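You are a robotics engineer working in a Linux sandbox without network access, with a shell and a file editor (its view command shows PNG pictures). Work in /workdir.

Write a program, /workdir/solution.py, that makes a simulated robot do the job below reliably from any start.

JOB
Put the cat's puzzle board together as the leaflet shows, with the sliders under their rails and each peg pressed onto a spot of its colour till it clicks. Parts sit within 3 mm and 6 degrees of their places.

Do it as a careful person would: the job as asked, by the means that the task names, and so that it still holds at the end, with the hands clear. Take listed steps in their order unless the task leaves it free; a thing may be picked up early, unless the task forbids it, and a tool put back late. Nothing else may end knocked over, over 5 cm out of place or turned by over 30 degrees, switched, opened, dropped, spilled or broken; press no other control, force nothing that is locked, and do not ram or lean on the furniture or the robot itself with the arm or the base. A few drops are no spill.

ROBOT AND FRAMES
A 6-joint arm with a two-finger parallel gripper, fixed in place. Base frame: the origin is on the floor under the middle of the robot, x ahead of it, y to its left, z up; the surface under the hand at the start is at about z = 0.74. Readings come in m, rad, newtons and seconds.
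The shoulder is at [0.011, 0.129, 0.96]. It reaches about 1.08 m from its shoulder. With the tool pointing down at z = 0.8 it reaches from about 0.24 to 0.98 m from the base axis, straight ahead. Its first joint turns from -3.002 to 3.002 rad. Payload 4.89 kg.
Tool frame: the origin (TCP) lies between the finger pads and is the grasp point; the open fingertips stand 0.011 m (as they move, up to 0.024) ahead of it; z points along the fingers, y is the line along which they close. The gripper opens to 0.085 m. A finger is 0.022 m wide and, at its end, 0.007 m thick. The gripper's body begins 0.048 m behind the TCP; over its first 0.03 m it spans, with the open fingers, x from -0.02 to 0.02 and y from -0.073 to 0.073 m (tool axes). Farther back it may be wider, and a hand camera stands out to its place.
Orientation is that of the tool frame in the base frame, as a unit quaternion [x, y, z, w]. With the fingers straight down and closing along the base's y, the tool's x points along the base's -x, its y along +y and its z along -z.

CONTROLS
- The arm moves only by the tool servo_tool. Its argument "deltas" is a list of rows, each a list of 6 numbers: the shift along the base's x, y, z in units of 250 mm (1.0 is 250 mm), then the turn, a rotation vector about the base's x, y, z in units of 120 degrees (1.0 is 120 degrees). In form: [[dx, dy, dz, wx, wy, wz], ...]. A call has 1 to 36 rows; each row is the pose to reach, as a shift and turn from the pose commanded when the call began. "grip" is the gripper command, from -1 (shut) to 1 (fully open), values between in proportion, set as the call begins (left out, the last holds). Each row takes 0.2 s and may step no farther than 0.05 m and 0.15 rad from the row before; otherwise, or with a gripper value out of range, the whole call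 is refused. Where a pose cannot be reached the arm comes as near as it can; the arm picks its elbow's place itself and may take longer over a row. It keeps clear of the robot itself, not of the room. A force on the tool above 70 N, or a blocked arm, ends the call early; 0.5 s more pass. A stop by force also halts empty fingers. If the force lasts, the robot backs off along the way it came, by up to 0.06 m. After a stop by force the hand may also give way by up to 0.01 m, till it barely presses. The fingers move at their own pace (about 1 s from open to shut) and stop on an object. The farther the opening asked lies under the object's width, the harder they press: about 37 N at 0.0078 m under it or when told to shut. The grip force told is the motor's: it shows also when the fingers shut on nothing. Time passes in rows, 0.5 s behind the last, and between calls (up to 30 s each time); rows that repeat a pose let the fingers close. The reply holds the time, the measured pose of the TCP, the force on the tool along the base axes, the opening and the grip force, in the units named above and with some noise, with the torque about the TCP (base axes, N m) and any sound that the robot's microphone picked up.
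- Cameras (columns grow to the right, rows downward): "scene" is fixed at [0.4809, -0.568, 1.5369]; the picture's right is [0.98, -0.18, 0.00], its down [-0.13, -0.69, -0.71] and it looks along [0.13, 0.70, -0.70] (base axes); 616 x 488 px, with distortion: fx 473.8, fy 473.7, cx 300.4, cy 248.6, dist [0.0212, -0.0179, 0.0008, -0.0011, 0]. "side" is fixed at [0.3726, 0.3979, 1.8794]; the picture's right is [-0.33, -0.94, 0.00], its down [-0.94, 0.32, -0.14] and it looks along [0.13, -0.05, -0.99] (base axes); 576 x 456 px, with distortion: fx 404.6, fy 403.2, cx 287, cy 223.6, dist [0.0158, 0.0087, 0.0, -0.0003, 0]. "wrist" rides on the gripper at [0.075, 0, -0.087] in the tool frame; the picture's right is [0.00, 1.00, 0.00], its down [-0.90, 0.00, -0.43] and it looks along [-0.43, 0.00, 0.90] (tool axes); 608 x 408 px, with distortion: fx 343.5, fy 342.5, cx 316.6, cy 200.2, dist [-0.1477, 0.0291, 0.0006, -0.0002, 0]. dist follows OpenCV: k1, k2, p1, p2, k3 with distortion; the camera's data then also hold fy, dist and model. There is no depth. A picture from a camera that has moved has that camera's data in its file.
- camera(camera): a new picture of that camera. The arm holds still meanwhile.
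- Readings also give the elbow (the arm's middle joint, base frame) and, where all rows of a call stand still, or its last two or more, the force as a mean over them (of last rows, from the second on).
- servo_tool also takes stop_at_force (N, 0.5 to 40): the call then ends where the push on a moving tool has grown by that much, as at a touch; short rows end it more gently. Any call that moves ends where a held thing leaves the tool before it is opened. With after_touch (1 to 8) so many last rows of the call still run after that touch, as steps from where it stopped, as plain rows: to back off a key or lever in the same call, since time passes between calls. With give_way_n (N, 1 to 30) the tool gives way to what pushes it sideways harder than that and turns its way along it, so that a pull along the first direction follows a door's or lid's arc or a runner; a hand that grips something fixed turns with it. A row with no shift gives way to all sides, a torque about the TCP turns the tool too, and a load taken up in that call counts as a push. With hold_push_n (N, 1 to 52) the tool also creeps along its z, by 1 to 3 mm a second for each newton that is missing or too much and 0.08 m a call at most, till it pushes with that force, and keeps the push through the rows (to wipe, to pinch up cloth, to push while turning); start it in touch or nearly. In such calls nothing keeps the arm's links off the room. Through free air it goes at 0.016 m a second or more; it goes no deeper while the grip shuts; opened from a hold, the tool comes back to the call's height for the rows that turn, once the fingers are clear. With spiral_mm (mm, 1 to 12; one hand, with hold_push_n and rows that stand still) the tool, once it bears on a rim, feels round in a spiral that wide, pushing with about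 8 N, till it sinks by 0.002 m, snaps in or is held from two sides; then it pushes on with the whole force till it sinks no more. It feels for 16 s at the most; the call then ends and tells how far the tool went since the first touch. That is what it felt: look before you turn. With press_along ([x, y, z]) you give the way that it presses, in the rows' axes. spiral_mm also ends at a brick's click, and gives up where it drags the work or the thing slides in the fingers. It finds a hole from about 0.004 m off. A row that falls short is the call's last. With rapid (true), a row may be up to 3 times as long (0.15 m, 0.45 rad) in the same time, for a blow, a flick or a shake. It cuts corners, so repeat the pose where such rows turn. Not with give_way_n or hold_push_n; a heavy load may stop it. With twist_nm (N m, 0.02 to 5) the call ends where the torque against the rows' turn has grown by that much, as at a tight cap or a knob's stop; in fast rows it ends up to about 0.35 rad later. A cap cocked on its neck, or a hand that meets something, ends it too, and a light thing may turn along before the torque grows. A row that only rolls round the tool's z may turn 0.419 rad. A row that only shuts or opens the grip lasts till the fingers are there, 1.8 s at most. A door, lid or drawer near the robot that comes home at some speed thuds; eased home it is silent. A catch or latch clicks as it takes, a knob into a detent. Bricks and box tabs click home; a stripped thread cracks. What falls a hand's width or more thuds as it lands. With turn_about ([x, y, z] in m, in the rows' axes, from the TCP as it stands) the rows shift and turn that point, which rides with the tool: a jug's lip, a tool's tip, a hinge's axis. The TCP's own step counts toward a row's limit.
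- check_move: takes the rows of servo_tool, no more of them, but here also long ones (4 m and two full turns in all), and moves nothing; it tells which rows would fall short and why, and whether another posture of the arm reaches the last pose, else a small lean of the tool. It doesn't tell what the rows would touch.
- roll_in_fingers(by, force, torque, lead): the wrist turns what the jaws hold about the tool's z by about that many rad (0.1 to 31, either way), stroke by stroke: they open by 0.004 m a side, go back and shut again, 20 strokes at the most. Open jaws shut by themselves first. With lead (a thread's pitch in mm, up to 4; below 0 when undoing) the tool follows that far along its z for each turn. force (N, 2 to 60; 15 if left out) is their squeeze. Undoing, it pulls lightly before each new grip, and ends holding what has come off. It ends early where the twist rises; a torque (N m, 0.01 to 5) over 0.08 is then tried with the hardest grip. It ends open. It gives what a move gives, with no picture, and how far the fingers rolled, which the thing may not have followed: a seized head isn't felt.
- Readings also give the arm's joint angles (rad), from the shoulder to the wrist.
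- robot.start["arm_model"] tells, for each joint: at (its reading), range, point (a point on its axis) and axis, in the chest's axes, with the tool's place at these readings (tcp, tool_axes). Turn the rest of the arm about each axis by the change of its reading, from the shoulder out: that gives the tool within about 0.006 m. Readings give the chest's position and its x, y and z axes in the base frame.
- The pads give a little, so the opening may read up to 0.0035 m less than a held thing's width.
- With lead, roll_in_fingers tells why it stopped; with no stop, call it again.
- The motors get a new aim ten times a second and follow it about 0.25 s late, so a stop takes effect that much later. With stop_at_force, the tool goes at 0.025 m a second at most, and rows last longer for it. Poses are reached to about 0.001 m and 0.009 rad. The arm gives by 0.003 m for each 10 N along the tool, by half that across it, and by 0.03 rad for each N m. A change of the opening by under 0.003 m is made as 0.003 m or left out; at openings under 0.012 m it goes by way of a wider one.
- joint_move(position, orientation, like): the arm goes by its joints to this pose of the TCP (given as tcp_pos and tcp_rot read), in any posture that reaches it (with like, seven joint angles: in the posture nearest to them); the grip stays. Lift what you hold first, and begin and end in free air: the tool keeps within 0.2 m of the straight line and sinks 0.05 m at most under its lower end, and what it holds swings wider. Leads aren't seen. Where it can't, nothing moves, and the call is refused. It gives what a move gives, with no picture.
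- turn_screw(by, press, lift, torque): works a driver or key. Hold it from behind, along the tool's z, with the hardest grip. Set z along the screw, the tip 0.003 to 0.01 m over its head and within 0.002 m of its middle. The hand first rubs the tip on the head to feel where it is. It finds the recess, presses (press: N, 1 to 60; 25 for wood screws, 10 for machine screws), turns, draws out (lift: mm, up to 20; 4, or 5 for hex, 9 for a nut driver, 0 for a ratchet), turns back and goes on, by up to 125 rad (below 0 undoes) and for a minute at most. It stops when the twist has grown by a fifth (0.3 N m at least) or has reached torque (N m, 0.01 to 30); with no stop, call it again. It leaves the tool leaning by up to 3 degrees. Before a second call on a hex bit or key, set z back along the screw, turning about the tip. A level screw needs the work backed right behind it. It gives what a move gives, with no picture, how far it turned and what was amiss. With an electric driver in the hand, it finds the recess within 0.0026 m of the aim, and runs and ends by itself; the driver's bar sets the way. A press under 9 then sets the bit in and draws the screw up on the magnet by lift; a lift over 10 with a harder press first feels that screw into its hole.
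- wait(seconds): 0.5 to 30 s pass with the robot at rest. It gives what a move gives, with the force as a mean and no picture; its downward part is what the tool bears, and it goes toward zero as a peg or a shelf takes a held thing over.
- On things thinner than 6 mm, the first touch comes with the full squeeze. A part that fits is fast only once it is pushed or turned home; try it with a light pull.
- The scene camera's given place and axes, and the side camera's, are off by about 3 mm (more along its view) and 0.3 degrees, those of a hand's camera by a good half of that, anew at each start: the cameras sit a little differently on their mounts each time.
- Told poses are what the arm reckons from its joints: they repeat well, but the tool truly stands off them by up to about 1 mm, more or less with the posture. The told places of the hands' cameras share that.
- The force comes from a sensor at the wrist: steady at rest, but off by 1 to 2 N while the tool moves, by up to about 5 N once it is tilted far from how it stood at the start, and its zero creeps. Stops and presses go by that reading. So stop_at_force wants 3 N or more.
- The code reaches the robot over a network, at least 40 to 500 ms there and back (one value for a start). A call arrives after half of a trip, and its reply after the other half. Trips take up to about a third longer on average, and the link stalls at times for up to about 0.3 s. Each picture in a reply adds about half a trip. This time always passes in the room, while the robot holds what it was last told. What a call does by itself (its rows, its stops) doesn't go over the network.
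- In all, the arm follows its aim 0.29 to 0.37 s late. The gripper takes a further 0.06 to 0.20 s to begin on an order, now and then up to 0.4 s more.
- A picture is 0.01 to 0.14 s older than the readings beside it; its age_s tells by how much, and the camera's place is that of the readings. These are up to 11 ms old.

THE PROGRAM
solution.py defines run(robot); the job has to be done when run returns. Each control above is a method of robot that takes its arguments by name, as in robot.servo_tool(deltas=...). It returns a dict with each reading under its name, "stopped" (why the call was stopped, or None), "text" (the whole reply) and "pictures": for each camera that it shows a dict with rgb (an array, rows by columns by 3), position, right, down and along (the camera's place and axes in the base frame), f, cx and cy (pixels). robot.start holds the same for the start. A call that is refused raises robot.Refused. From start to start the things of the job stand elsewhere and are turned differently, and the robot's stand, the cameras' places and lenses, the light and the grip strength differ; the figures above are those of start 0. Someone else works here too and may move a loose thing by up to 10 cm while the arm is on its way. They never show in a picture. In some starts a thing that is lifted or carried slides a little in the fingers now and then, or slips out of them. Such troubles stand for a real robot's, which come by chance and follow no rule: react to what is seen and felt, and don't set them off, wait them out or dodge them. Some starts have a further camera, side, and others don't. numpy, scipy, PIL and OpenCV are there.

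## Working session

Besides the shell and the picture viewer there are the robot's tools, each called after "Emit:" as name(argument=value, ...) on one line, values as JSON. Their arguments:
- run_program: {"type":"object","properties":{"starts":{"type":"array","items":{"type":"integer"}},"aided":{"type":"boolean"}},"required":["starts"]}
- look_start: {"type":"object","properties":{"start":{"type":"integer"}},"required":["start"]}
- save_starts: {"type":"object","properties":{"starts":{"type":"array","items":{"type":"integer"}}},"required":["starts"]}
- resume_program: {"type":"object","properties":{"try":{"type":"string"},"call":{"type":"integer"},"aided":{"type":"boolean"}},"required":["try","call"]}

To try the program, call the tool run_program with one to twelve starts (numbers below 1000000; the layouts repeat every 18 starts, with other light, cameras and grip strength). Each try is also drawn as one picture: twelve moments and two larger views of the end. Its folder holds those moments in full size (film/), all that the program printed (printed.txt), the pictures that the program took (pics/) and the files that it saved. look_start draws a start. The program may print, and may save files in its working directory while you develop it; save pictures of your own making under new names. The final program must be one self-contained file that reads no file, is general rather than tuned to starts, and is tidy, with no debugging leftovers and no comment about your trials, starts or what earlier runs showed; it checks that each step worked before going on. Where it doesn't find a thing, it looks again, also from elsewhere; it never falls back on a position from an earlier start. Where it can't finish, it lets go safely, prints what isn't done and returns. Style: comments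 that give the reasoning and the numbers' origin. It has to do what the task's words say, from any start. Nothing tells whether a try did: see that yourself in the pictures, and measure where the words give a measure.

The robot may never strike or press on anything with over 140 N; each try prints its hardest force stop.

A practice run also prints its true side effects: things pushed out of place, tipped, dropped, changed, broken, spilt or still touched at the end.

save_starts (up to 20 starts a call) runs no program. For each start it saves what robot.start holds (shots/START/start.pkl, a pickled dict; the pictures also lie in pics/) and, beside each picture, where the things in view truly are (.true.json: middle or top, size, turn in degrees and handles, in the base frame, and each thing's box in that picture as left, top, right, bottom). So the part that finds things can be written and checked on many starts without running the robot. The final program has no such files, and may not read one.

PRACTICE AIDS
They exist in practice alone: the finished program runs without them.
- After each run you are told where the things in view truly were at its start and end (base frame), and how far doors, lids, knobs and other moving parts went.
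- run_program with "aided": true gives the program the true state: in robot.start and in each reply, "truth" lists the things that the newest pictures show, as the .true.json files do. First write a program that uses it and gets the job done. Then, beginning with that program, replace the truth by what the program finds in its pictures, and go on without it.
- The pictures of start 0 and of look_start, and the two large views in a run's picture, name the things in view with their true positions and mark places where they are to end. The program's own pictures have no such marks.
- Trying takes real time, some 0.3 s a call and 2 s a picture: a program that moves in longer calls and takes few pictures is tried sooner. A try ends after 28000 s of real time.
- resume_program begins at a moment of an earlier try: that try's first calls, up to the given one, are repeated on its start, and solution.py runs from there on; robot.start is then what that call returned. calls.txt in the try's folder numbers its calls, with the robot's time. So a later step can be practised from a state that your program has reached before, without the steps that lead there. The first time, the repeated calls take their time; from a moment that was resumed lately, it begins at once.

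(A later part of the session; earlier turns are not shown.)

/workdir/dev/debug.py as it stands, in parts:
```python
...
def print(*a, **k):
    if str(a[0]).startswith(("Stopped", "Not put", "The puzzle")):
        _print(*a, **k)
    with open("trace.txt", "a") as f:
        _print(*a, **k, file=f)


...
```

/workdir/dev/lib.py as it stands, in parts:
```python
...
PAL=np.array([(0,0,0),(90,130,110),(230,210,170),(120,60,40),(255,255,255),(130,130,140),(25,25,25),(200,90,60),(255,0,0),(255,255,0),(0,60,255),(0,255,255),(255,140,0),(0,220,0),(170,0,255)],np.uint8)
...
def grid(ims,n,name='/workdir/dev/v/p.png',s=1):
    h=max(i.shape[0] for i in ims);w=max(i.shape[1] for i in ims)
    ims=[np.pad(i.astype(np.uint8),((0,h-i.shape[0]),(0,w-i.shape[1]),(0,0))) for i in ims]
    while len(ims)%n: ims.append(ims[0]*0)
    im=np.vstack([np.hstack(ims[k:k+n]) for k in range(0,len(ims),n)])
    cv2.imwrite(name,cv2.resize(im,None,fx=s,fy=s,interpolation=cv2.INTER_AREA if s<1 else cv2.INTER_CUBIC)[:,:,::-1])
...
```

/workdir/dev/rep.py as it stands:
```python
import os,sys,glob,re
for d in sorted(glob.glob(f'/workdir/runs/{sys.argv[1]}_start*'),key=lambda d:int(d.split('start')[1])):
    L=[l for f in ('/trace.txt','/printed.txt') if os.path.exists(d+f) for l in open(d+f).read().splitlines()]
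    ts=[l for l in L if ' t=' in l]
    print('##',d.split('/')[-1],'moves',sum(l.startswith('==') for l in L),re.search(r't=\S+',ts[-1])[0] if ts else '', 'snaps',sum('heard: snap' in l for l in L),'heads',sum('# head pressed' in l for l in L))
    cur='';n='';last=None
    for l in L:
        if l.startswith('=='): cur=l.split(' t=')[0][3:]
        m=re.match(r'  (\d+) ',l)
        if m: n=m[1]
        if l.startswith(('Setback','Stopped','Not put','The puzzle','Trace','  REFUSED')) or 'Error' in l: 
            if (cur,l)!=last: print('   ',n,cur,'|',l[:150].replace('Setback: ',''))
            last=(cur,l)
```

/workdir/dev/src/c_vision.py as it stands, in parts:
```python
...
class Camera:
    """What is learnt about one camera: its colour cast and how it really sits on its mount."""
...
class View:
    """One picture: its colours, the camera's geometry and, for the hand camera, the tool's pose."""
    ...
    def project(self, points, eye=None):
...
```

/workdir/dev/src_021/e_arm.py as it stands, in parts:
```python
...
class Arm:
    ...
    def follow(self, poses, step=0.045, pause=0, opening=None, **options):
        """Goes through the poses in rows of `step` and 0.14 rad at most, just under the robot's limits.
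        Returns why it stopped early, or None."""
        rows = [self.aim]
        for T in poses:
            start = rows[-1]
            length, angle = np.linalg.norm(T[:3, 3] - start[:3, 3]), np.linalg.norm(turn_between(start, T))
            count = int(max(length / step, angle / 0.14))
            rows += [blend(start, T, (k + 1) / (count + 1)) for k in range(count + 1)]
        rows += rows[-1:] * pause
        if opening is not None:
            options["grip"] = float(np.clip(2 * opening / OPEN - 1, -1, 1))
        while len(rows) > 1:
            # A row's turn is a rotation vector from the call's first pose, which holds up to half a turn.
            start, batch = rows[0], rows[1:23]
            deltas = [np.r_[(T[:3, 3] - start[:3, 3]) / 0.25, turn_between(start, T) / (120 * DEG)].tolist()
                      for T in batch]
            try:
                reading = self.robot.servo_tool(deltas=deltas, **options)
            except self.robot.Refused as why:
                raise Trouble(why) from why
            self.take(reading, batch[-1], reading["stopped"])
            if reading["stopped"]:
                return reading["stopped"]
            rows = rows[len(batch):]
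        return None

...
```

Emit:
resume_program(try="022_start723023", call=155)

```text
start 723023: the program ran to its end; ended at 294 s after 1 calls; force stops 0; side effects: cpuz peg3 is still touched; picture: runs/025_start723023/film.png
truly, at the start (base frame, m): puzzle board middle [0.672, 0.011, 0.758], turned -100.0 degrees; red slider middle [0.572, -0.602, 0.753], turned -9.0 degrees; yellow slider middle [0.481, -0.232, 0.753], turned 71.0 degrees; blue slider middle [0.827, -0.325, 0.753], turned 94.0 degrees; stop pin middle [0.743, -0.351, 0.761], turned 134.0 degrees; notched upright middle [0.614, 0.228, 0.782], turned 100.0 degrees; notched upright middle [0.676, 0.351, 0.782], turned -57.0 degrees; notched upright middle [0.897, 0.373, 0.782], turned 5.0 degrees; green treat drum middle [0.89, 0.156, 0.759], turned 45.0 degrees; purple treat drum middle [0.494, 0.11, 0.759], turned 113.0 degrees; treat cup middle [0.551, 0.338, 0.758], turned -81.0 degrees; cup cover middle [0.708, -0.269, 0.755], turned -127.0 degrees; treat cup middle [0.545, 0.247, 0.758], turned -97.0 degrees; cup cover middle [0.644, -0.444, 0.755], turned 104.0 degrees; tall orange peg middle [0.624, -0.24, 0.75], turned -30.0 degrees; short teal peg middle [0.831, -0.429, 0.75], turned -167.0 degrees
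truly, at the end (base frame, m): puzzle board middle [0.672, 0.012, 0.771], turned -100.0 degrees; red slider middle [0.626, 0.122, 0.8], turned 81.0 degrees; yellow slider middle [0.617, 0.072, 0.795], turned 80.0 degrees; blue slider middle [0.608, 0.023, 0.791], turned 81.0 degrees; stop pin middle [0.6, -0.025, 0.777], turned 153.0 degrees; notched upright middle [0.614, 0.228, 0.782], turned 100.0 degrees; notched upright middle [0.676, 0.351, 0.782], turned -57.0 degrees; notched upright middle [0.897, 0.373, 0.782], turned 5.0 degrees; green treat drum middle [0.89, 0.156, 0.759], turned 45.0 degrees; purple treat drum middle [0.494, 0.11, 0.759], turned 113.0 degrees; treat cup middle [0.551, 0.338, 0.758], turned -81.0 degrees; cup cover middle [0.708, -0.269, 0.755], turned -127.0 degrees; treat cup middle [0.545, 0.247, 0.758], turned -97.0 degrees; cup cover middle [0.644, -0.444, 0.755], turned 104.0 degrees; tall orange peg middle [0.624, -0.24, 0.75], turned -30.0 degrees; short teal peg middle [0.831, -0.429, 0.75], turned -167.0 degrees
{'stopped': None, 'time': 292.4, 'tcp_pos': [0.6904, 0.1054, 0.8204], 'ft_force': [-1.5, -1.2, -7.1], 'opening': 0.022}
time: 292.4
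tcp_pos: [0.6904, 0.1054, 0.8204]
tcp_rot: [0.084, 0.996, 0.0, 0.001]
ft_force: [-1.5, -1.2, -7.1]
wrist_torque: [-0.13, -0.06, -0.03]
opening: 0.022
finger_force: 50.2
joint angles: [-0.045, 0.565, 0.0, 1.717, 2.286, 1.571, 0.124]
elbow: [0.288, -0.003, 1.319]
joints allow a turn about the tool's z of: [2.793, -3.142]
chest position: [0.0001, -0.0001, 0.9599]
chest axes: [[1.0, 0.0, -0.0001], [0.0, 1.0, 0.0], [0.0001, 0.0, 1.0]]
{'stopped': None, 'time': 293.6, 'tcp_pos': [0.6913, 0.1056, 0.8199], 'ft_force': [-1.0, -1.7, -7.5], 'opening': 0.022}
```

```bash
cd /workdir; grep -h -A3 "'stop_at_force': 18" runs/0{10,15,23}*/trace.txt | grep -E "stop_at_force': (18|40)" | sed -E "s/.*stop_at_force': ([0-9]+)\}.*F=(\[[^]]*\]).*o=[^ ]* (.*)/\1 \2 \3/; s/mean force: \[[^]]*\]//; s/stopped in row [0-9]+: the force.*/STOP/" | awk '{print}' | paste - - | cut -c1-130 | awk '{k=($0 ~ /^18[^\t]*snap/)?"first":($0 ~ /snap/)?"second":"none"; n[k]++; if(n[k]<=12) print k, $0} END{for(k in n) print k,n[k]}'
```

```text
first 18 [0.4, 0.1, 1.6] heard: snap | STOP	40 [-3.0, 0.6, 23.1] 
first 18 [0.5, -0.3, -9.3] heard: snap | STOP	40 [-6.1, 2.3, 12.9] 
first 18 [1.7, 0.7, -7.0] heard: snap | STOP	40 [-5.7, 3.2, 17.6] 
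first 18 [-1.1, 0.5, 3.2] heard: snap | STOP	40 [-5.5, 4.5, 26.1] 
first 18 [-0.3, 0.6, 1.6] heard: snap | STOP	40 [-4.2, 5.0, 26.2] 
first 18 [0.4, 0.0, -8.4] heard: snap | STOP	40 [-5.0, 3.0, 16.7] 
none 18 [-0.9, 2.5, 7.4] STOP	18 [0.4, 1.2, 0.7] STOP
second 40 [-6.2, 2.0, 29.0] 	18 [0.3, 0.3, 1.5] heard: snap | STOP
none 40 [-4.1, 2.5, 23.1] 	18 [0.1, -0.2, 0.2] STOP
none 18 [0.6, 0.6, 0.7] STOP	40 [-5.1, 3.5, 26.2] 
first 18 [1.5, 1.9, 1.7] heard: snap | stops so far: 1, the hardest at 70 N | STOP	40 [-4.0, 2.7, 23.3] stops so far: 1, the hardest at 
second 18 [1.1, 0.5, 1.7] stops so far: 1, the hardest at 70 N | STOP	40 [-5.9, 2.2, 21.5] heard: snap | stops so far: 1, the hardest at 
first 18 [1.2, 0.8, -7.6] heard: snap | stops so far: 1, the hardest at 70 N | STOP	40 [-5.3, -0.1, 13.9] stops so far: 1, the hardest a
first 18 [-0.5, -1.0, -6.3] heard: snap | STOP	40 [-6.4, -0.9, 13.7] 
first 18 [-0.4, 0.1, -8.7] heard: snap | STOP	40 [-5.4, -0.9, 13.1] 
first 18 [-0.1, -1.4, -7.0] heard: snap | STOP	40 [-7.3, 0.1, 15.6] 
second 18 [-0.1, -0.1, 1.2] STOP	40 [-0.6, -0.2, 1.7] heard: snap | STOP
first 18 [-0.5, 0.1, 1.5] heard: snap | STOP	40 [-6.3, -3.1, 26.5] 
second 18 [-0.1, -0.9, 2.0] STOP	40 [-6.0, 0.8, 23.0] heard: snap
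none 18 [-0.4, 0.5, 3.5] STOP	18 [0.3, -0.1, 0.4] STOP
second 18 [0.6, 0.3, -2.7] STOP	40 [-4.1, 2.4, 17.9] heard: snap
second 18 [2.4, -0.9, 0.7] STOP	40 [-0.5, -2.0, 20.9] heard: snap
second 18 [-0.1, -0.3, 3.2] STOP	40 [-6.4, -0.6, 26.7] heard: snap
second 18 [-0.6, -0.6, 4.4] STOP	40 [-6.0, -0.6, 30.0] heard: snap
second 18 [3.2, 0.4, 1.0] STOP	40 [-5.1, 2.2, 22.3] heard: snap
second 18 [1.9, 0.3, -5.0] STOP	40 [-5.9, -1.6, 17.4] heard: snap
second 18 [1.3, 0.5, 1.4] STOP	40 [-5.2, 2.6, 23.3] heard: snap
second 18 [-0.6, -0.1, 2.3] STOP	40 [-6.0, 0.9, 23.6] heard: snap
none 18 [0.0, -0.3, 2.9] STOP	18 [0.4, -0.3, 1.0] STOP
none 40 [-5.7, 3.7, 23.3] 	18 [-0.1, -0.4, 1.8] STOP
none 40 [-5.0, 2.1, 17.3] 	18 [-1.6, -0.1, 2.5] STOP
none 40 [-7.5, 1.0, 27.3] 	
none 8
first 56
second 21
```

```bash
cd /workdir/dev; for r in 007 008 009 010 015; do python rep.py $r | grep -E '^##|stud|fast|peg doesn' | cut -c1-110; done; awk '$2>=200' ../runs/022_start51021/calls.txt | head -170 | tr '\n' ';' | sed 's/servo_tool/S/g; s/ s / /g'
```

```text
## 007_start17 moves 26 t=788.1 snaps 6 heads 0
## 008_start0 moves 36 t=2178.7 snaps 6 heads 1
## 008_start1 moves 37 t=1288.0 snaps 6 heads 0
## 008_start3 moves 31 t=1313.0 snaps 6 heads 0
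## 008_start4 moves 12 t=713.5 snaps 2 heads 0
## 008_start7 moves 32 t=1031.7 snaps 6 heads 0
## 008_start8 moves 28 t=938.3 snaps 5 heads 0
## 008_start9 moves 31 t=1048.5 snaps 6 heads 0
## 008_start11 moves 20 t=921.1 snaps 2 heads 1
## 008_start14 moves 135 t=3447.4 snaps 6 heads 0
## 008_start15 moves 35 t=1362.9 snaps 6 heads 0
## 009_start0 moves 34 t=1419.9 snaps 6 heads 0
## 009_start2 moves 34 t=1245.7 snaps 6 heads 1
    153 teal peg | the teal peg doesn't sit in its place
## 009_start4 moves 28 t=1285.9 snaps 6 heads 0
## 009_start5 moves 30 t=1134.7 snaps 6 heads 0
## 009_start6 moves 31 t=1265.0 snaps 6 heads 0
## 009_start8 moves 28 t=1154.5 snaps 6 heads 0
## 009_start10 moves 33 t=1280.6 snaps 6 heads 0
## 009_start11 moves 33 t=1582.7 snaps 6 heads 0
## 009_start12 moves 31 t=1062.9 snaps 5 heads 1
## 009_start13 moves 13 t=1238.5 snaps 2 heads 1
    275 teal peg | the teal peg doesn't sit in its place
## 009_start14 moves 33 t=1255.5 snaps 6 heads 0
## 009_start16 moves 28 t=981.8 snaps 6 heads 0
## 010_start1 moves 35 t=1246.8 snaps 6 heads 0
    384 orange peg | the orange peg doesn't find its way in
    415 teal peg | the teal peg is fast to the board
## 010_start2 moves 37 t=1358.1 snaps 6 heads 0
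    403 orange peg | the orange peg doesn't find its way in
## 010_start3 moves 30 t=1237.5 snaps 6 heads 0
## 010_start7 moves 36 t=1376.9 snaps 6 heads 2
    267 teal peg | the teal peg doesn't find its way in
    388 orange peg | the orange peg doesn't find its way in
    419 teal peg | the teal peg is fast to the board
    568 orange peg | the orange peg doesn't find its way in
    601 teal peg | the teal peg is fast to the board
## 010_start9 moves 32 t=1334.6 snaps 6 heads 1
    176 teal peg | the teal peg doesn't find its way in
    446 orange peg | the orange peg doesn't find its way in
    477 teal peg | the teal peg is fast to the board
## 010_start10 moves 38 t=1769.2 snaps 6 heads 1
    217 teal peg | the teal peg doesn't find its way in
    442 orange peg | the orange peg doesn't find its way in
    473 teal peg | the teal peg is fast to the board
    643 orange peg | the orange peg doesn't find its way in
    675 teal peg | the teal peg is fast to the board
    763 orange peg | the orange peg doesn't find its way in
## 010_start11 moves 32 t=1124.9 snaps 6 heads 0
## 010_start12 moves 31 t=1207.6 snaps 6 heads 0
    162 teal peg | the teal peg doesn't find its way in
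## 010_start13 moves 33 t=1478.7 snaps 6 heads 0
    345 orange peg | the orange peg doesn't find its way in
    377 teal peg | the teal peg is fast to the board
## 010_start15 moves 33 t=1425.4 snaps 6 heads 0
    201 teal peg | the teal peg doesn't find its way in
    490 orange peg | the orange peg doesn't find its way in
    521 teal peg | the teal peg is fast to the board
## 010_start17 moves 29 t=1181.4 snaps 6 heads 0
    340 orange peg | the orange peg doesn't find its way in
    370 teal peg | the teal peg is fast to the board
    419 orange peg | the orange peg doesn't find its way in
## 010_start18 moves 33 t=1257.5 snaps 6 heads 0
    431 orange peg | the orange peg doesn't find its way in
    463 teal peg | the teal peg is fast to the board
## 015_start22 moves 30 t=1140.8 snaps 6 heads 0
    428 upright | the upright is fast to the board
## 015_start23 moves 33 t=1183.6 snaps 6 heads 2
## 015_start24 moves 33 t=1301.2 snaps 6 heads 0
## 015_start26 moves 29 t=991.8 snaps 6 heads 0
## 015_start27 moves 20 t=1278.2 snaps 5 heads 0
## 015_start28 moves 14 t=947.3 snaps 2 heads 0
## 015_start32 moves 36 t=1420.7 snaps 6 heads 0
## 015_start34 moves 29 t=1031.9 snaps 6 heads 0
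## 015_start35 moves 28 t=976.6 snaps 6 heads 0
## 015_start36 moves 30 t=1152.6 snaps 6 heads 0
## 015_start38 moves 29 t=1214.2 snaps 6 heads 0
## 015_start43 moves 31 t=1080.5 snaps 6 heads 0
97 200.9 S;98 203.3 S;99 205.1 S;100 207.8 S;101 207.9 camera;102 211.4 S;103 211.6 camera;104 215.3 S;105 215.4 camera;106 217.4 S;107 217.5 camera;108 221.2 S;109 221.4 camera;110 224.9 S;111 225.0 camera;112 230.4 S;113 230.6 camera;114 232.6 S;115 233.8 S;116 235.4 S;117 237.1 S;118 238.9 S;119 240.0 S;120 241.8 S;121 243.0 S;122 243.2 camera;123 245.7 S;124 246.7 S;125 251.3 S;126 252.7 S;127 253.9 S;128 255.2 S;129 257.2 S;130 258.4 S;131 258.5 camera;132 262.4 S;133 262.6 camera;134 267.5 S;135 267.6 camera;136 269.6 S;137 270.9 S;138 272.5 S;139 273.9 S;140 275.1 S;141 278.1 S;142 279.4 S;143 279.5 camera;144 280.6 S;145 283.7 S;146 285.1 S;147 286.5 S;148 287.7 S;149 289.7 S;150 290.9 S;151 291.1 camera;152 295.2 S;153 295.3 camera;154 298.4 S;155 301.2 S;156 302.6 S;157 302.8 camera;158 304.8 S;159 306.2 S;160 308.0 S;161 309.7 S;162 311.0 S;163 315.8 S;164 317.0 S;165 317.1 camera;166 320.3 S;167 321.7 S;168 323.0 S;169 324.8 S;170 328.2 S;171 329.6 S;172 329.8 camera;173 331.8 S;174 333.1 S;175 335.3 S;176 336.9 S;177 338.2 S;178 343.2 S;179 344.5 S;180 344.6 camera;181 345.8 S;182 348.7 S;183 350.1 S;184 351.9 S;185 353.1 S;186 354.2 S;187 355.4 S;188 357.2 S;189 358.4 S;190 358.6 camera;191 362.5 S;192 362.6 camera;193 367.9 S;194 369.1 S;195 369.2 camera;196 371.2 S;197 372.5 S;198 374.3 S;199 375.8 S;200 377.0 S;201 382.3 S;202 383.3 S;203 384.5 S;204 384.6 camera;205 387.5 S;206 389.1 S;207 390.3 S;208 393.2 S;209 396.0 S;210 397.4 S;211 397.6 camera;212 399.6 S;213 400.8 S;214 402.6 S;215 404.0 S;216 405.3 S;217 409.7 S;218 411.0 S;219 411.1 camera;220 414.3 S;221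 415.7 S;222 417.0 S;223 418.9 S;224 422.5 S;225 423.7 S;226 423.9 camera;227 425.8 S;228 427.0 S;229 429.1 S;230 430.7 S;231 431.9 S;232 436.1 S;233 437.3 S;234 437.4 camera;235 438.6 S;236 441.4 S;237 442.9 S;238 444.7 S;239 445.9 S;240 447.0 S;241 448.2 S;242 450.6 S;243 451.9 S;244 452.0 camera;245 455.9 S;246 456.0 camera;247 461.0 S;248 462.4 S;249 462.6 camera;250 464.9 S;251 466.2 S;252 468.0 S;253 469.6 S;254 470.9 S;255 475.5 S;256 476.8 S;257 476.9 camera;258 479.7 S;259 481.2 S;260 482.4 S;261 484.2 S;262 487.1 S;263 488.5 S;264 488.6 camera;265 490.6 S;266 491.9 S;
```

```bash
cd /workdir; for r in 008_start8 009_start12; do echo "== $r"; grep -n -E "stop_at_force': (1[0-9]|[2-4][0-9])\}|hold_push|heard|# pressed|# head|^== .*peg.*True" runs/$r/trace.txt | sed -E "s/mean force: \[[^]]*\]//; s/stopped in row [0-9]+: the force.*/STOP/" | cut -c1-170 | head -34; done; grep -h -o "heard: [^|]*" runs/*/trace.txt | sort | uniq -c; cat runs/024_start723023/calls.txt | tail -3
```

```text
== 008_start8
== 009_start12
247:== teal peg t=263.9 call 153 cost 0.2 w 22 tilt 0>0 last True at [598. -30. 740.]
267:  168 t=293.6 rows 10 {'hold_push_n': 15, 'spiral_mm': 3} p=[771.9  34.  797.2] F=[-0.2, -0.3, 1.1] o=22.0/37.7  | the tool went since the first touch: [0.0015, -0.00
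269:  KEYS ['stopped', 'text', 'time', 'tcp_pos', 'tcp_rot', 'ft_force', 'wrist_torque', 'opening', 'finger_force', 'joint angles', 'elbow', "joints allow a turn about th
270:  169 t=295.2 rows 4 {'stop_at_force': 40} p=[772.3  33.7 790.7] F=[-6.2, -0.6, 24.4] o=22.0/38.2 heard: snap
271:  # pressed True d=[ 2.4 -1.1 -1.3] r=[ 0.  0. -0.]
331:== teal peg t=357.6 call 208 cost 0.3 w 22 tilt 0>0 last True at [606. 126. 740.]
351:  223 t=385.6 rows 10 {'hold_push_n': 15, 'spiral_mm': 3} p=[766.3 -39.4 800.5] F=[-0.5, -0.1, 0.3] o=21.6/37.9  | the tool went since the first touch: [0.0016, 0.000
353:  224 t=387.1 rows 4 {'stop_at_force': 40} p=[767.1 -39.3 796.6] F=[-6.1, 1.3, 25.1] o=21.6/37.6 
354:  # pressed False d=[ 2.1 -0.   0.5] r=[ 0.  0. -0.]
361:  # head  d=[ 0.7 -0.1  4.8] r=[0. 0. 0.]
362:  231 t=397.5 rows 10 {'hold_push_n': 52} p=[765.1 -39.6 821.7] F=[0.0, 0.5, 2.6] o=0.0/27.6  | heard: snap | stops so far: 1, the hardest at 70 N | STOP
363:  # head pressed True d=[ 0.7 -0.4 -0.5] r=[0. 0. 0.]
421:== teal peg t=459.4 call 269 cost 0.2 w 22 tilt 0>0 last True at [ 802. -322.  740.]
442:  284 t=489.6 rows 10 {'hold_push_n': 15, 'spiral_mm': 3} p=[ 757.  -113.2  789.9] F=[0.7, -0.4, -6.7] o=21.6/38.4  | the tool went since the first touch: [-0.0013, -
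500:== orange peg t=550.1 call 321 cost 0.1 w 21 tilt 0>0 last True at [606. 126. 740.]
522:  336 t=581.1 rows 10 {'hold_push_n': 15, 'spiral_mm': 3} p=[775.6  71.2 804.8] F=[-0.2, -0.3, 1.2] o=20.8/37.5  | the tool went since the first touch: [0.001, 0.0004
565:== orange peg t=616.9 call 358 cost 0.1 w 21 tilt 0>0 last True at [ 710. -418.  740.]
585:  373 t=647.6 rows 10 {'hold_push_n': 15, 'spiral_mm': 3} p=[766.5  -2.9 808.3] F=[0.3, 0.2, 1.1] o=20.8/37.7  | the tool went since the first touch: [-0.0008, -0.000
587:  374 t=649.2 rows 4 {'stop_at_force': 40} p=[767.   -2.8 804.2] F=[-5.9, 1.3, 24.5] o=21.2/37.2 heard: snap | stops so far: 1, the hardest at 70 N
588:  # pressed True d=[-0.1 -0.3 -0.2] r=[ 0.5 -2.  -0.1]
    135 heard: snap
     86 heard: snap 
      2 heard: thud
      1 heard: thud 
153 287.9 s servo_tool
154 290.6 s servo_tool
155 291.8 s waitgrep: runs/008_start8/trace.txt: No such file or directory
```

```bash
cd /workdir; grep -n -E "stop_at_force': (1[0-9]|[2-4][0-9])\}|hold_push|heard|# pressed|# head|^== .*peg.*True" runs/009_start12/trace.txt | sed -E "s/mean force: \[[^]]*\]//; s/stopped in row [0-9]+: the force.*/STOP/; s/the tool went since the first touch: //" | cut -c1-330 | sed -n 12,24p; echo; grep -n -E "stop_at_force': (1[0-9]|[2-4][0-9])\}|hold_push|heard|# pressed|# head|^== .*peg.*True" runs/008_start8/printed.txt | sed -E "s/mean force: \[[^]]*\]//; s/stopped in row [0-9]+: the force.*/STOP/; s/the tool went since the first touch: //" | cut -c1-260 | head -30
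```

```text
363:  # head pressed True d=[ 0.7 -0.4 -0.5] r=[0. 0. 0.]
421:== teal peg t=459.4 call 269 cost 0.2 w 22 tilt 0>0 last True at [ 802. -322.  740.]
442:  284 t=489.6 rows 10 {'hold_push_n': 15, 'spiral_mm': 3} p=[ 757.  -113.2  789.9] F=[0.7, -0.4, -6.7] o=21.6/38.4  | [-0.0013, -0.0002, -0.0069] | heard: snap | stops so far: 1, the hardest at 70 N | stopped in row 10: it sank and bears again, or is held from two sides; the commanded pose is now the measured one
500:== orange peg t=550.1 call 321 cost 0.1 w 21 tilt 0>0 last True at [606. 126. 740.]
522:  336 t=581.1 rows 10 {'hold_push_n': 15, 'spiral_mm': 3} p=[775.6  71.2 804.8] F=[-0.2, -0.3, 1.2] o=20.8/37.5  | [0.001, 0.0004, -0.0043] | heard: snap | stops so far: 1, the hardest at 70 N | stopped in row 10: it sank and bears again, or is held from two sides; the commanded pose is now the measured one
565:== orange peg t=616.9 call 358 cost 0.1 w 21 tilt 0>0 last True at [ 710. -418.  740.]
585:  373 t=647.6 rows 10 {'hold_push_n': 15, 'spiral_mm': 3} p=[766.5  -2.9 808.3] F=[0.3, 0.2, 1.1] o=20.8/37.7  | [-0.0008, -0.0004, -0.0039] | stops so far: 1, the hardest at 70 N | stopped in row 10: it sank and bears again, or is held from two sides; the commanded pose is now the measured one
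587:  374 t=649.2 rows 4 {'stop_at_force': 40} p=[767.   -2.8 804.2] F=[-5.9, 1.3, 24.5] o=21.2/37.2 heard: snap | stops so far: 1, the hardest at 70 N
588:  # pressed True d=[-0.1 -0.3 -0.2] r=[ 0.5 -2.  -0.1]

279:== teal peg t=299.6 call 156 cost 0.2 w 22 tilt 0>0 last True at [ 714. -254.  740.]
299:  170 t=328.5 rows 10 {'hold_push_n': 15, 'spiral_mm': 3} p=[857.2 132.8 796.1] F=[-0.8, -0.7, 1.0] o=21.6/51.0  | [-0.0013, -0.0003, -0.0042] | stopped in row 10: it sank and bears again, or is held from two sides; the commanded pose is now the measured o
301:  KEYS ['stopped', 'text', 'time', 'tcp_pos', 'tcp_rot', 'ft_force', 'wrist_torque', 'opening', 'finger_force', 'joint angles', 'elbow', "joints allow a turn about the tool's z of", 'chest position', 'chest axes', 'heard', 'truth', 'pictures'] snap
302:  171 t=330.1 rows 4 {'stop_at_force': 40} p=[857.6 132.9 791.6] F=[-6.5, 0.1, 22.5] o=21.6/50.5 heard: snap
303:  # pressed True d=[-1.2 -0.8 -0.5] r=[ 0.3 -1.3 -0.1]
369:== teal peg t=396.7 call 210 cost 0.3 w 22 tilt 0>0 last True at [ 706. -206.  740.]
389:  224 t=425.9 rows 10 {'hold_push_n': 15, 'spiral_mm': 3} p=[850.8  57.4 800.5] F=[-0.1, 1.6, 0.6] o=21.6/50.4  | [-0.0017, -0.002, -0.0011] | stopped in row 10: it sank and bears again, or is held from two sides; the commanded pose is now the measured one
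391:  225 t=427.7 rows 4 {'stop_at_force': 40} p=[851.1  57.4 795.7] F=[-6.6, 3.7, 22.9] o=21.6/50.9 heard: snap
392:  # pressed True d=[-1.3 -2.7 -0.5] r=[ 0.6 -1.1 -0. ]
457:== teal peg t=498.6 call 264 cost 0.3 w 22 tilt 0>0 last True at [ 670. -214.  740.]
477:  278 t=528.4 rows 10 {'hold_push_n': 15, 'spiral_mm': 3} p=[847.2 -14.7 799.8] F=[-1.4, -0.7, 0.6] o=22.1/50.7  | [0.0023, 0.0011, -0.002] | stopped in row 10: it sank and bears again, or is held from two sides; the commanded pose is now the measured one
479:  279 t=530.1 rows 4 {'stop_at_force': 40} p=[846.7 -15.  795.5] F=[-9.1, 0.5, 21.8] o=22.1/50.6 heard: snap
480:  # pressed True d=[ 1.5  0.4 -0.9] r=[-1.4  0.6  0. ]
523:== orange peg t=569.3 call 302 cost 0.1 w 21 tilt 0>0 last True at [650. -54. 740.]
545:  317 t=603.2 rows 10 {'hold_push_n': 15, 'spiral_mm': 3} p=[857.6 170.  808.9] F=[-0.6, 0.0, 0.2] o=21.2/50.7  | [-0.0027, 0.0009, -0.0011] | stopped in row 10: it sank and bears again, or is held from two sides; the commanded pose is now the measured one
547:  318 t=604.9 rows 4 {'stop_at_force': 40} p=[857.7 169.4 803.7] F=[-6.3, -1.3, 21.2] o=21.2/51.2 heard: snap
548:  # pressed True d=[-2.1 -0.1 -0.3] r=[-0.7 -1.4 -0.1]
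618:== orange peg t=664.1 call 351 cost 0.1 w 21 tilt 0>0 last True at [634.  14. 740.]
638:  365 t=695.7 rows 10 {'hold_push_n': 15, 'spiral_mm': 3} p=[850.9  96.6 809.2] F=[-0.1, 0.7, 0.0] o=20.8/50.6  | [-0.0023, 0.0009, -0.0009] | stopped in row 10: it sank and bears again, or is held from two sides; the commanded pose is now the measured one
640:  366 t=697.4 rows 4 {'stop_at_force': 40} p=[851.4  96.6 804. ] F=[-7.4, 0.7, 22.1] o=21.2/50.8 heard: snap
641:  # pressed True d=[-1.9  0.5 -0.6] r=[-0.6 -1.6 -0.2]
```

Emit:
resume_program(try="023_start112", call=156)

```text
start 112: the program ran to its end; ended at 305 s after 1 calls; force stops 0; side effects: cpuz peg1 is still touched; picture: runs/026_start112/film.png
truly, at the start (base frame, m): puzzle board middle [0.686, -0.153, 0.758], turned -173.0 degrees; red slider middle [0.722, -0.556, 0.753], turned 112.0 degrees; yellow slider middle [0.589, -0.572, 0.753], turned 167.0 degrees; blue slider middle [0.687, -0.429, 0.753], turned -69.0 degrees; stop pin middle [0.576, -0.307, 0.761], turned 130.0 degrees; notched upright middle [0.569, 0.137, 0.782], turned 151.0 degrees; notched upright middle [0.487, -0.026, 0.782], turned -18.0 degrees; notched upright middle [0.822, 0.193, 0.782], turned -29.0 degrees; green treat drum middle [0.864, 0.069, 0.759], turned 8.0 degrees; purple treat drum middle [0.716, 0.047, 0.759], turned -4.0 degrees; treat cup middle [0.585, 0.046, 0.758], turned -94.0 degrees; cup cover middle [0.503, -0.375, 0.755], turned -82.0 degrees; treat cup middle [0.619, 0.208, 0.758], turned -72.0 degrees; cup cover middle [0.651, -0.344, 0.755], turned -125.0 degrees; tall orange peg middle [0.576, -0.506, 0.75], turned -14.0 degrees; short teal peg middle [0.891, -0.509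, 0.75], turned 122.0 degrees
truly, at the end (base frame, m): puzzle board middle [0.687, -0.151, 0.758], turned -173.0 degrees; red slider middle [0.784, -0.076, 0.778], turned -175.0 degrees; yellow slider middle [0.733, -0.081, 0.778], turned -174.0 degrees; blue slider middle [0.681, -0.087, 0.778], turned 7.0 degrees; stop pin middle [0.632, -0.093, 0.768], turned 151.0 degrees; notched upright middle [0.569, 0.137, 0.782], turned 151.0 degrees; notched upright middle [0.487, -0.026, 0.782], turned -18.0 degrees; notched upright middle [0.822, 0.193, 0.782], turned -29.0 degrees; green treat drum middle [0.864, 0.069, 0.759], turned 8.0 degrees; purple treat drum middle [0.716, 0.047, 0.759], turned -4.0 degrees; treat cup middle [0.585, 0.046, 0.758], turned -94.0 degrees; cup cover middle [0.503, -0.375, 0.755], turned -82.0 degrees; treat cup middle [0.619, 0.208, 0.758], turned -72.0 degrees; cup cover middle [0.651, -0.344, 0.755], turned -125.0 degrees; tall orange peg middle [0.576, -0.506, 0.75], turned -14.0 degrees; short teal peg middle [0.784, -0.142, 0.783], turned -142.0 degrees
{'stopped': "stopped in row 11: the force on the tool changed by as much as was asked; the commanded pose now lies on the row's line, as far along as the tool got", 'time': 303.4, 'tcp_pos': [0.7841, -0.1428, 0.7933], 'ft_force': [1.4, -0.8, -5.8], 'opening': 0.0216, 'heard': 'snap'}
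time: 303.4
tcp_pos: [0.7841, -0.1428, 0.7933]
tcp_rot: [0.562, 0.827, -0.001, -0.001]
ft_force: [1.4, -0.8, -5.8]
wrist_torque: [-0.05, 0.05, 0.02]
opening: 0.0216
finger_force: 46.1
joint angles: [-0.377, 0.794, 0.0, 1.379, 2.171, 1.573, 0.817]
elbow: [0.344, -0.105, 1.258]
joints allow a turn about the tool's z of: [2.094, -3.84]
chest position: [0.0002, -0.0001, 0.96]
chest axes: [[1.0, 0.0, -0.0002], [0.0, 1.0, 0.0], [0.0002, 0.0, 1.0]]
heard: snap
stopped in row 11: the force on the tool changed by as much as was asked; the commanded pose now lies on the row's line, as far along as the tool got
{'stopped': None, 'time': 304.5, 'tcp_pos': [0.784, -0.1427, 0.7943], 'ft_force': [-0.9, -0.1, -6.3], 'opening': 0.0216}
```

```bash
cd /workdir/dev; cat > t30.py <<'EOF'
from lib import *
import json
d='/workdir/runs/022_start116/pics/'
ps=sorted(glob.glob(d+'*_wrist.png'),key=lambda p:int(p.split('/')[-1].split('_')[0]))[1:10]
def load(p):
    j=json.load(open(p[:-4]+'.json')); j['rgb']=np.array(Image.open(p).convert('RGB')); return j
cam=Camera(); ims=[]
for p in ps[:6]:
    c=load(p); v=View(c,cam,0.085); u=v.project(np.array([0.587,-0.381,0.745])).astype(int)
    if 20<u[0]<590 and 20<u[1]<390:
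        s=np.s_[max(u[1]-50,0):u[1]+50,max(u[0]-50,0):u[0]+50]
        ims+=[c['rgb'][s],PAL[v.labels][s]]
        t=np.s_[u[1]-14:u[1]+14,u[0]-14:u[0]+14]
        L=np.log(v.rgb[t]+6).reshape(-1,3); h=np.c_[L[:,0]-L[:,1],L[:,2]-L[:,1]]-cam.cast[:2]
        print(p[-14:],cam.cast,'rgb',np.median(c['rgb'][t].reshape(-1,3),0),'hue',np.percentile(h,[10,50,90],axis=0).ravel())
grid(ims,4,s=3)
EOF
python t30.py
```

```text
/009_wrist.png [-0.138 -0.109  5.185] rgb [221. 210.  96.] hue [ 0.174 -0.898  0.19  -0.634  0.207 -0.174]
```

View /workdir/dev/v/p.png

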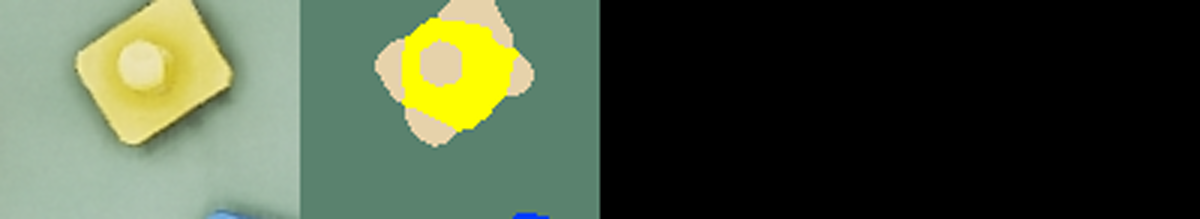

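Emit:
save_starts(starts=[200,201,202,203,204,205,206,207,208,209,210,211,212,213,214,215,216,217,218,219])

```text
shots/200: start.pkl, pics/000_scene.true.json, pics/000_wrist.true.json, pics/000_side.true.json
shots/201: start.pkl, pics/000_scene.true.json, pics/000_wrist.true.json, pics/000_side.true.json
shots/202: start.pkl, pics/000_scene.true.json, pics/000_wrist.true.json, pics/000_side.true.json
shots/203: start.pkl, pics/000_scene.true.json, pics/000_wrist.true.json, pics/000_side.true.json
shots/204: start.pkl, pics/000_scene.true.json, pics/000_wrist.true.json, pics/000_side.true.json
shots/205: start.pkl, pics/000_scene.true.json, pics/000_wrist.true.json, pics/000_side.true.json
shots/206: start.pkl, pics/000_scene.true.json, pics/000_wrist.true.json, pics/000_side.true.json
shots/207: start.pkl, pics/000_scene.true.json, pics/000_wrist.true.json, pics/000_side.true.json
shots/208: start.pkl, pics/000_scene.true.json, pics/000_wrist.true.json, pics/000_side.true.json
shots/209: start.pkl, pics/000_scene.true.json, pics/000_wrist.true.json, pics/000_side.true.json
shots/210: start.pkl, pics/000_scene.true.json, pics/000_wrist.true.json, pics/000_side.true.json
shots/211: start.pkl, pics/000_scene.true.json, pics/000_wrist.true.json, pics/000_side.true.json
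shots/212: start.pkl, pics/000_scene.true.json, pics/000_wrist.true.json, pics/000_side.true.json
shots/213: start.pkl, pics/000_scene.true.json, pics/000_wrist.true.json, pics/000_side.true.json
shots/214: start.pkl, pics/000_scene.true.json, pics/000_wrist.true.json, pics/000_side.true.json
shots/215: start.pkl, pics/000_scene.true.json, pics/000_wrist.true.json, pics/000_side.true.json
shots/216: start.pkl, pics/000_scene.true.json, pics/000_wrist.true.json, pics/000_side.true.json
shots/217: start.pkl, pics/000_scene.true.json, pics/000_wrist.true.json, pics/000_side.true.json
shots/218: start.pkl, pics/000_scene.true.json, pics/000_wrist.true.json, pics/000_side.true.json
shots/219: start.pkl, pics/000_scene.true.json, pics/000_wrist.true.json, pics/000_side.true.json
```

```bash
cd /workdir/dev; cat > t31.py <<'EOF'
from lib import *
import json
def load(p):
    j=json.load(open(p[:-4]+'.json')); j['rgb']=np.array(Image.open(p).convert('RGB')); return j
seen={}
for d in sorted(glob.glob('/workdir/runs/0*_start*')):
    s=int(d.split('start')[1])
    ps=sorted(glob.glob(d+'/pics/*_wrist.png'),key=lambda p:int(p.split('/')[-1].split('_')[0]))
    if len(ps)<30 or int(d.split('/')[-1][:3]) in (11,12,13,14,16,17,18,19,20): continue
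    cam=Camera(); cs=[]
    for p in ps[0:10]:
        View(load(p),cam,0.085); cs.append(cam.cast)
    cs=np.array(cs); seen[s]=(np.median(cs[1:],0),cs[1:,2].min(),cs[1:,2].max(),cs[0,2],d.split('/')[-1])
for s,(c,a,b,z,d) in sorted(seen.items(),key=lambda kv:kv[1][0][2]): print(d,c,'%.2f %.2f first %.2f'%(a,b,z))
EOF
python t31.py; ls /workdir/shots | wc -l; cat /workdir/shots/200/pics/*wrist.json | head -c 900
```

```text
021_start104 [-0.31  -0.078  4.65 ] 4.55 4.70 first 4.65
015_start43 [-0.226 -0.199  4.659] 4.63 4.78 first 4.76
022_start612022 [-0.237 -0.134  4.71 ] 4.60 4.84 first 4.76
010_start17 [-0.271 -0.081  4.718] 4.64 4.87 first 4.77
021_start100 [-0.245 -0.149  4.726] 4.61 4.79 first 4.80
009_start4 [-0.213 -0.186  4.728] 4.65 4.85 first 4.82
015_start35 [-0.241 -0.148  4.737] 4.61 4.81 first 4.71
022_start40020 [-0.228 -0.218  4.753] 4.63 4.86 first 4.74
022_start114 [-0.273 -0.137  4.755] 4.68 4.82 first 4.77
015_start34 [-0.169 -0.219  4.757] 4.71 4.84 first 4.80
010_start10 [-0.222 -0.139  4.782] 4.71 4.87 first 4.88
015_start26 [-0.275 -0.15   4.785] 4.69 4.88 first 4.75
021_start110 [-0.262 -0.166  4.787] 4.72 4.90 first 4.84
009_start16 [-0.21  -0.144  4.787] 4.69 4.90 first 4.80
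015_start28 [-0.239 -0.103  4.792] 4.65 4.85 first 4.78
015_start23 [-0.246 -0.13   4.808] 4.77 4.91 first 4.91
010_start13 [-0.202 -0.209  4.812] 4.68 4.84 first 4.86
010_start11 [-0.203 -0.109  4.817] 4.73 4.92 first 4.90
021_start102 [-0.211 -0.186  4.819] 4.75 4.87 first 4.90
010_start2 [-0.248 -0.093  4.823] 4.74 4.95 first 4.83
021_start106 [-0.2   -0.175  4.826] 4.72 4.93 first 4.83
015_start22 [-0.228 -0.146  4.832] 4.80 4.91 first 4.94
010_start1 [-0.224 -0.137  4.841] 4.75 4.89 first 4.97
021_start103 [-0.242 -0.163  4.842] 4.76 4.87 first 4.79
022_start117 [-0.235 -0.179  4.844] 4.79 4.94 first 4.89
021_start105 [-0.189 -0.165  4.845] 4.73 4.94 first 4.89
021_start111 [-0.263 -0.09   4.846] 4.78 4.92 first 4.97
015_start32 [-0.284 -0.075  4.856] 4.81 4.99 first 4.84
010_start15 [-0.214 -0.195  4.862] 4.81 4.93 first 4.94
022_start113 [-0.218 -0.115  4.867] 4.80 4.99 first 4.93
023_start112 [-0.277 -0.115  4.882] 4.83 4.93 first 4.95
022_start2018 [-0.182 -0.156  4.883] 4.79 4.94 first 4.91
022_start115 [-0.213 -0.151  4.898] 4.82 4.93 first 4.96
021_start109 [-0.221 -0.177  4.9  ] 4.74 4.99 first 4.96
010_start18 [-0.206 -0.16   4.902] 4.82 5.01 first 4.97
010_start9 [-0.199 -0.159  4.907] 4.85 5.01 first 4.86
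015_start36 [-0.172 -0.157  4.918] 4.86 4.94 first 4.83
009_start8 [-0.159 -0.256  4.931] 4.82 4.95 first 4.95
021_start101 [-0.206 -0.171  4.938] 4.86 5.01 first 4.86
021_start108 [-0.255 -0.109  4.945] 4.87 5.01 first 5.07
023_start723023 [-0.177 -0.213  4.968] 4.90 5.04 first 5.01
022_start3019 [-0.257 -0.102  4.98 ] 4.92 5.03 first 4.93
015_start27 [-0.199 -0.148  4.98 ] 4.94 5.08 first 5.16
015_start24 [-0.181 -0.154  4.983] 4.94 5.04 first 5.01
009_start5 [-0.23  -0.133  4.989] 4.91 5.04 first 4.97
010_start12 [-0.179 -0.233  4.99 ] 4.92 5.01 first 5.01
009_start0 [-0.269 -0.053  5.   ] 4.89 5.08 first 5.05
010_start3 [-0.191 -0.168  5.008] 4.92 5.10 first 5.05
015_start38 [-0.224 -0.084  5.019] 4.92 5.15 first 5.05
023_start51021 [-0.24  -0.074  5.021] 4.90 5.08 first 5.01
009_start6 [-0.202 -0.118  5.027] 4.95 5.10 first 5.03
009_start14 [-0.249 -0.114  5.04 ] 4.96 5.11 first 5.10
010_start7 [-0.197 -0.154  5.046] 4.98 5.08 first 4.93
021_start107 [-0.246 -0.097  5.058] 5.00 5.16 first 5.13
022_start116 [-0.143 -0.118  5.143] 5.06 5.20 first 5.06
38
{"position": [0.4739, -0.2487, 1.0772], "right": [0.0008, 1.0, -0.0007], "down": [0.9027, -0.0005, 0.4302], "along": [0.4302, -0.001, -0.9027], "f": 343.5, "cx": 316.6, "cy": 200.2, "fy": 342.5, "dist": [-0.1477, 0.0291, 0.0006, -0.0002, 0], "model": "radial", "age_s": 0.033}
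```

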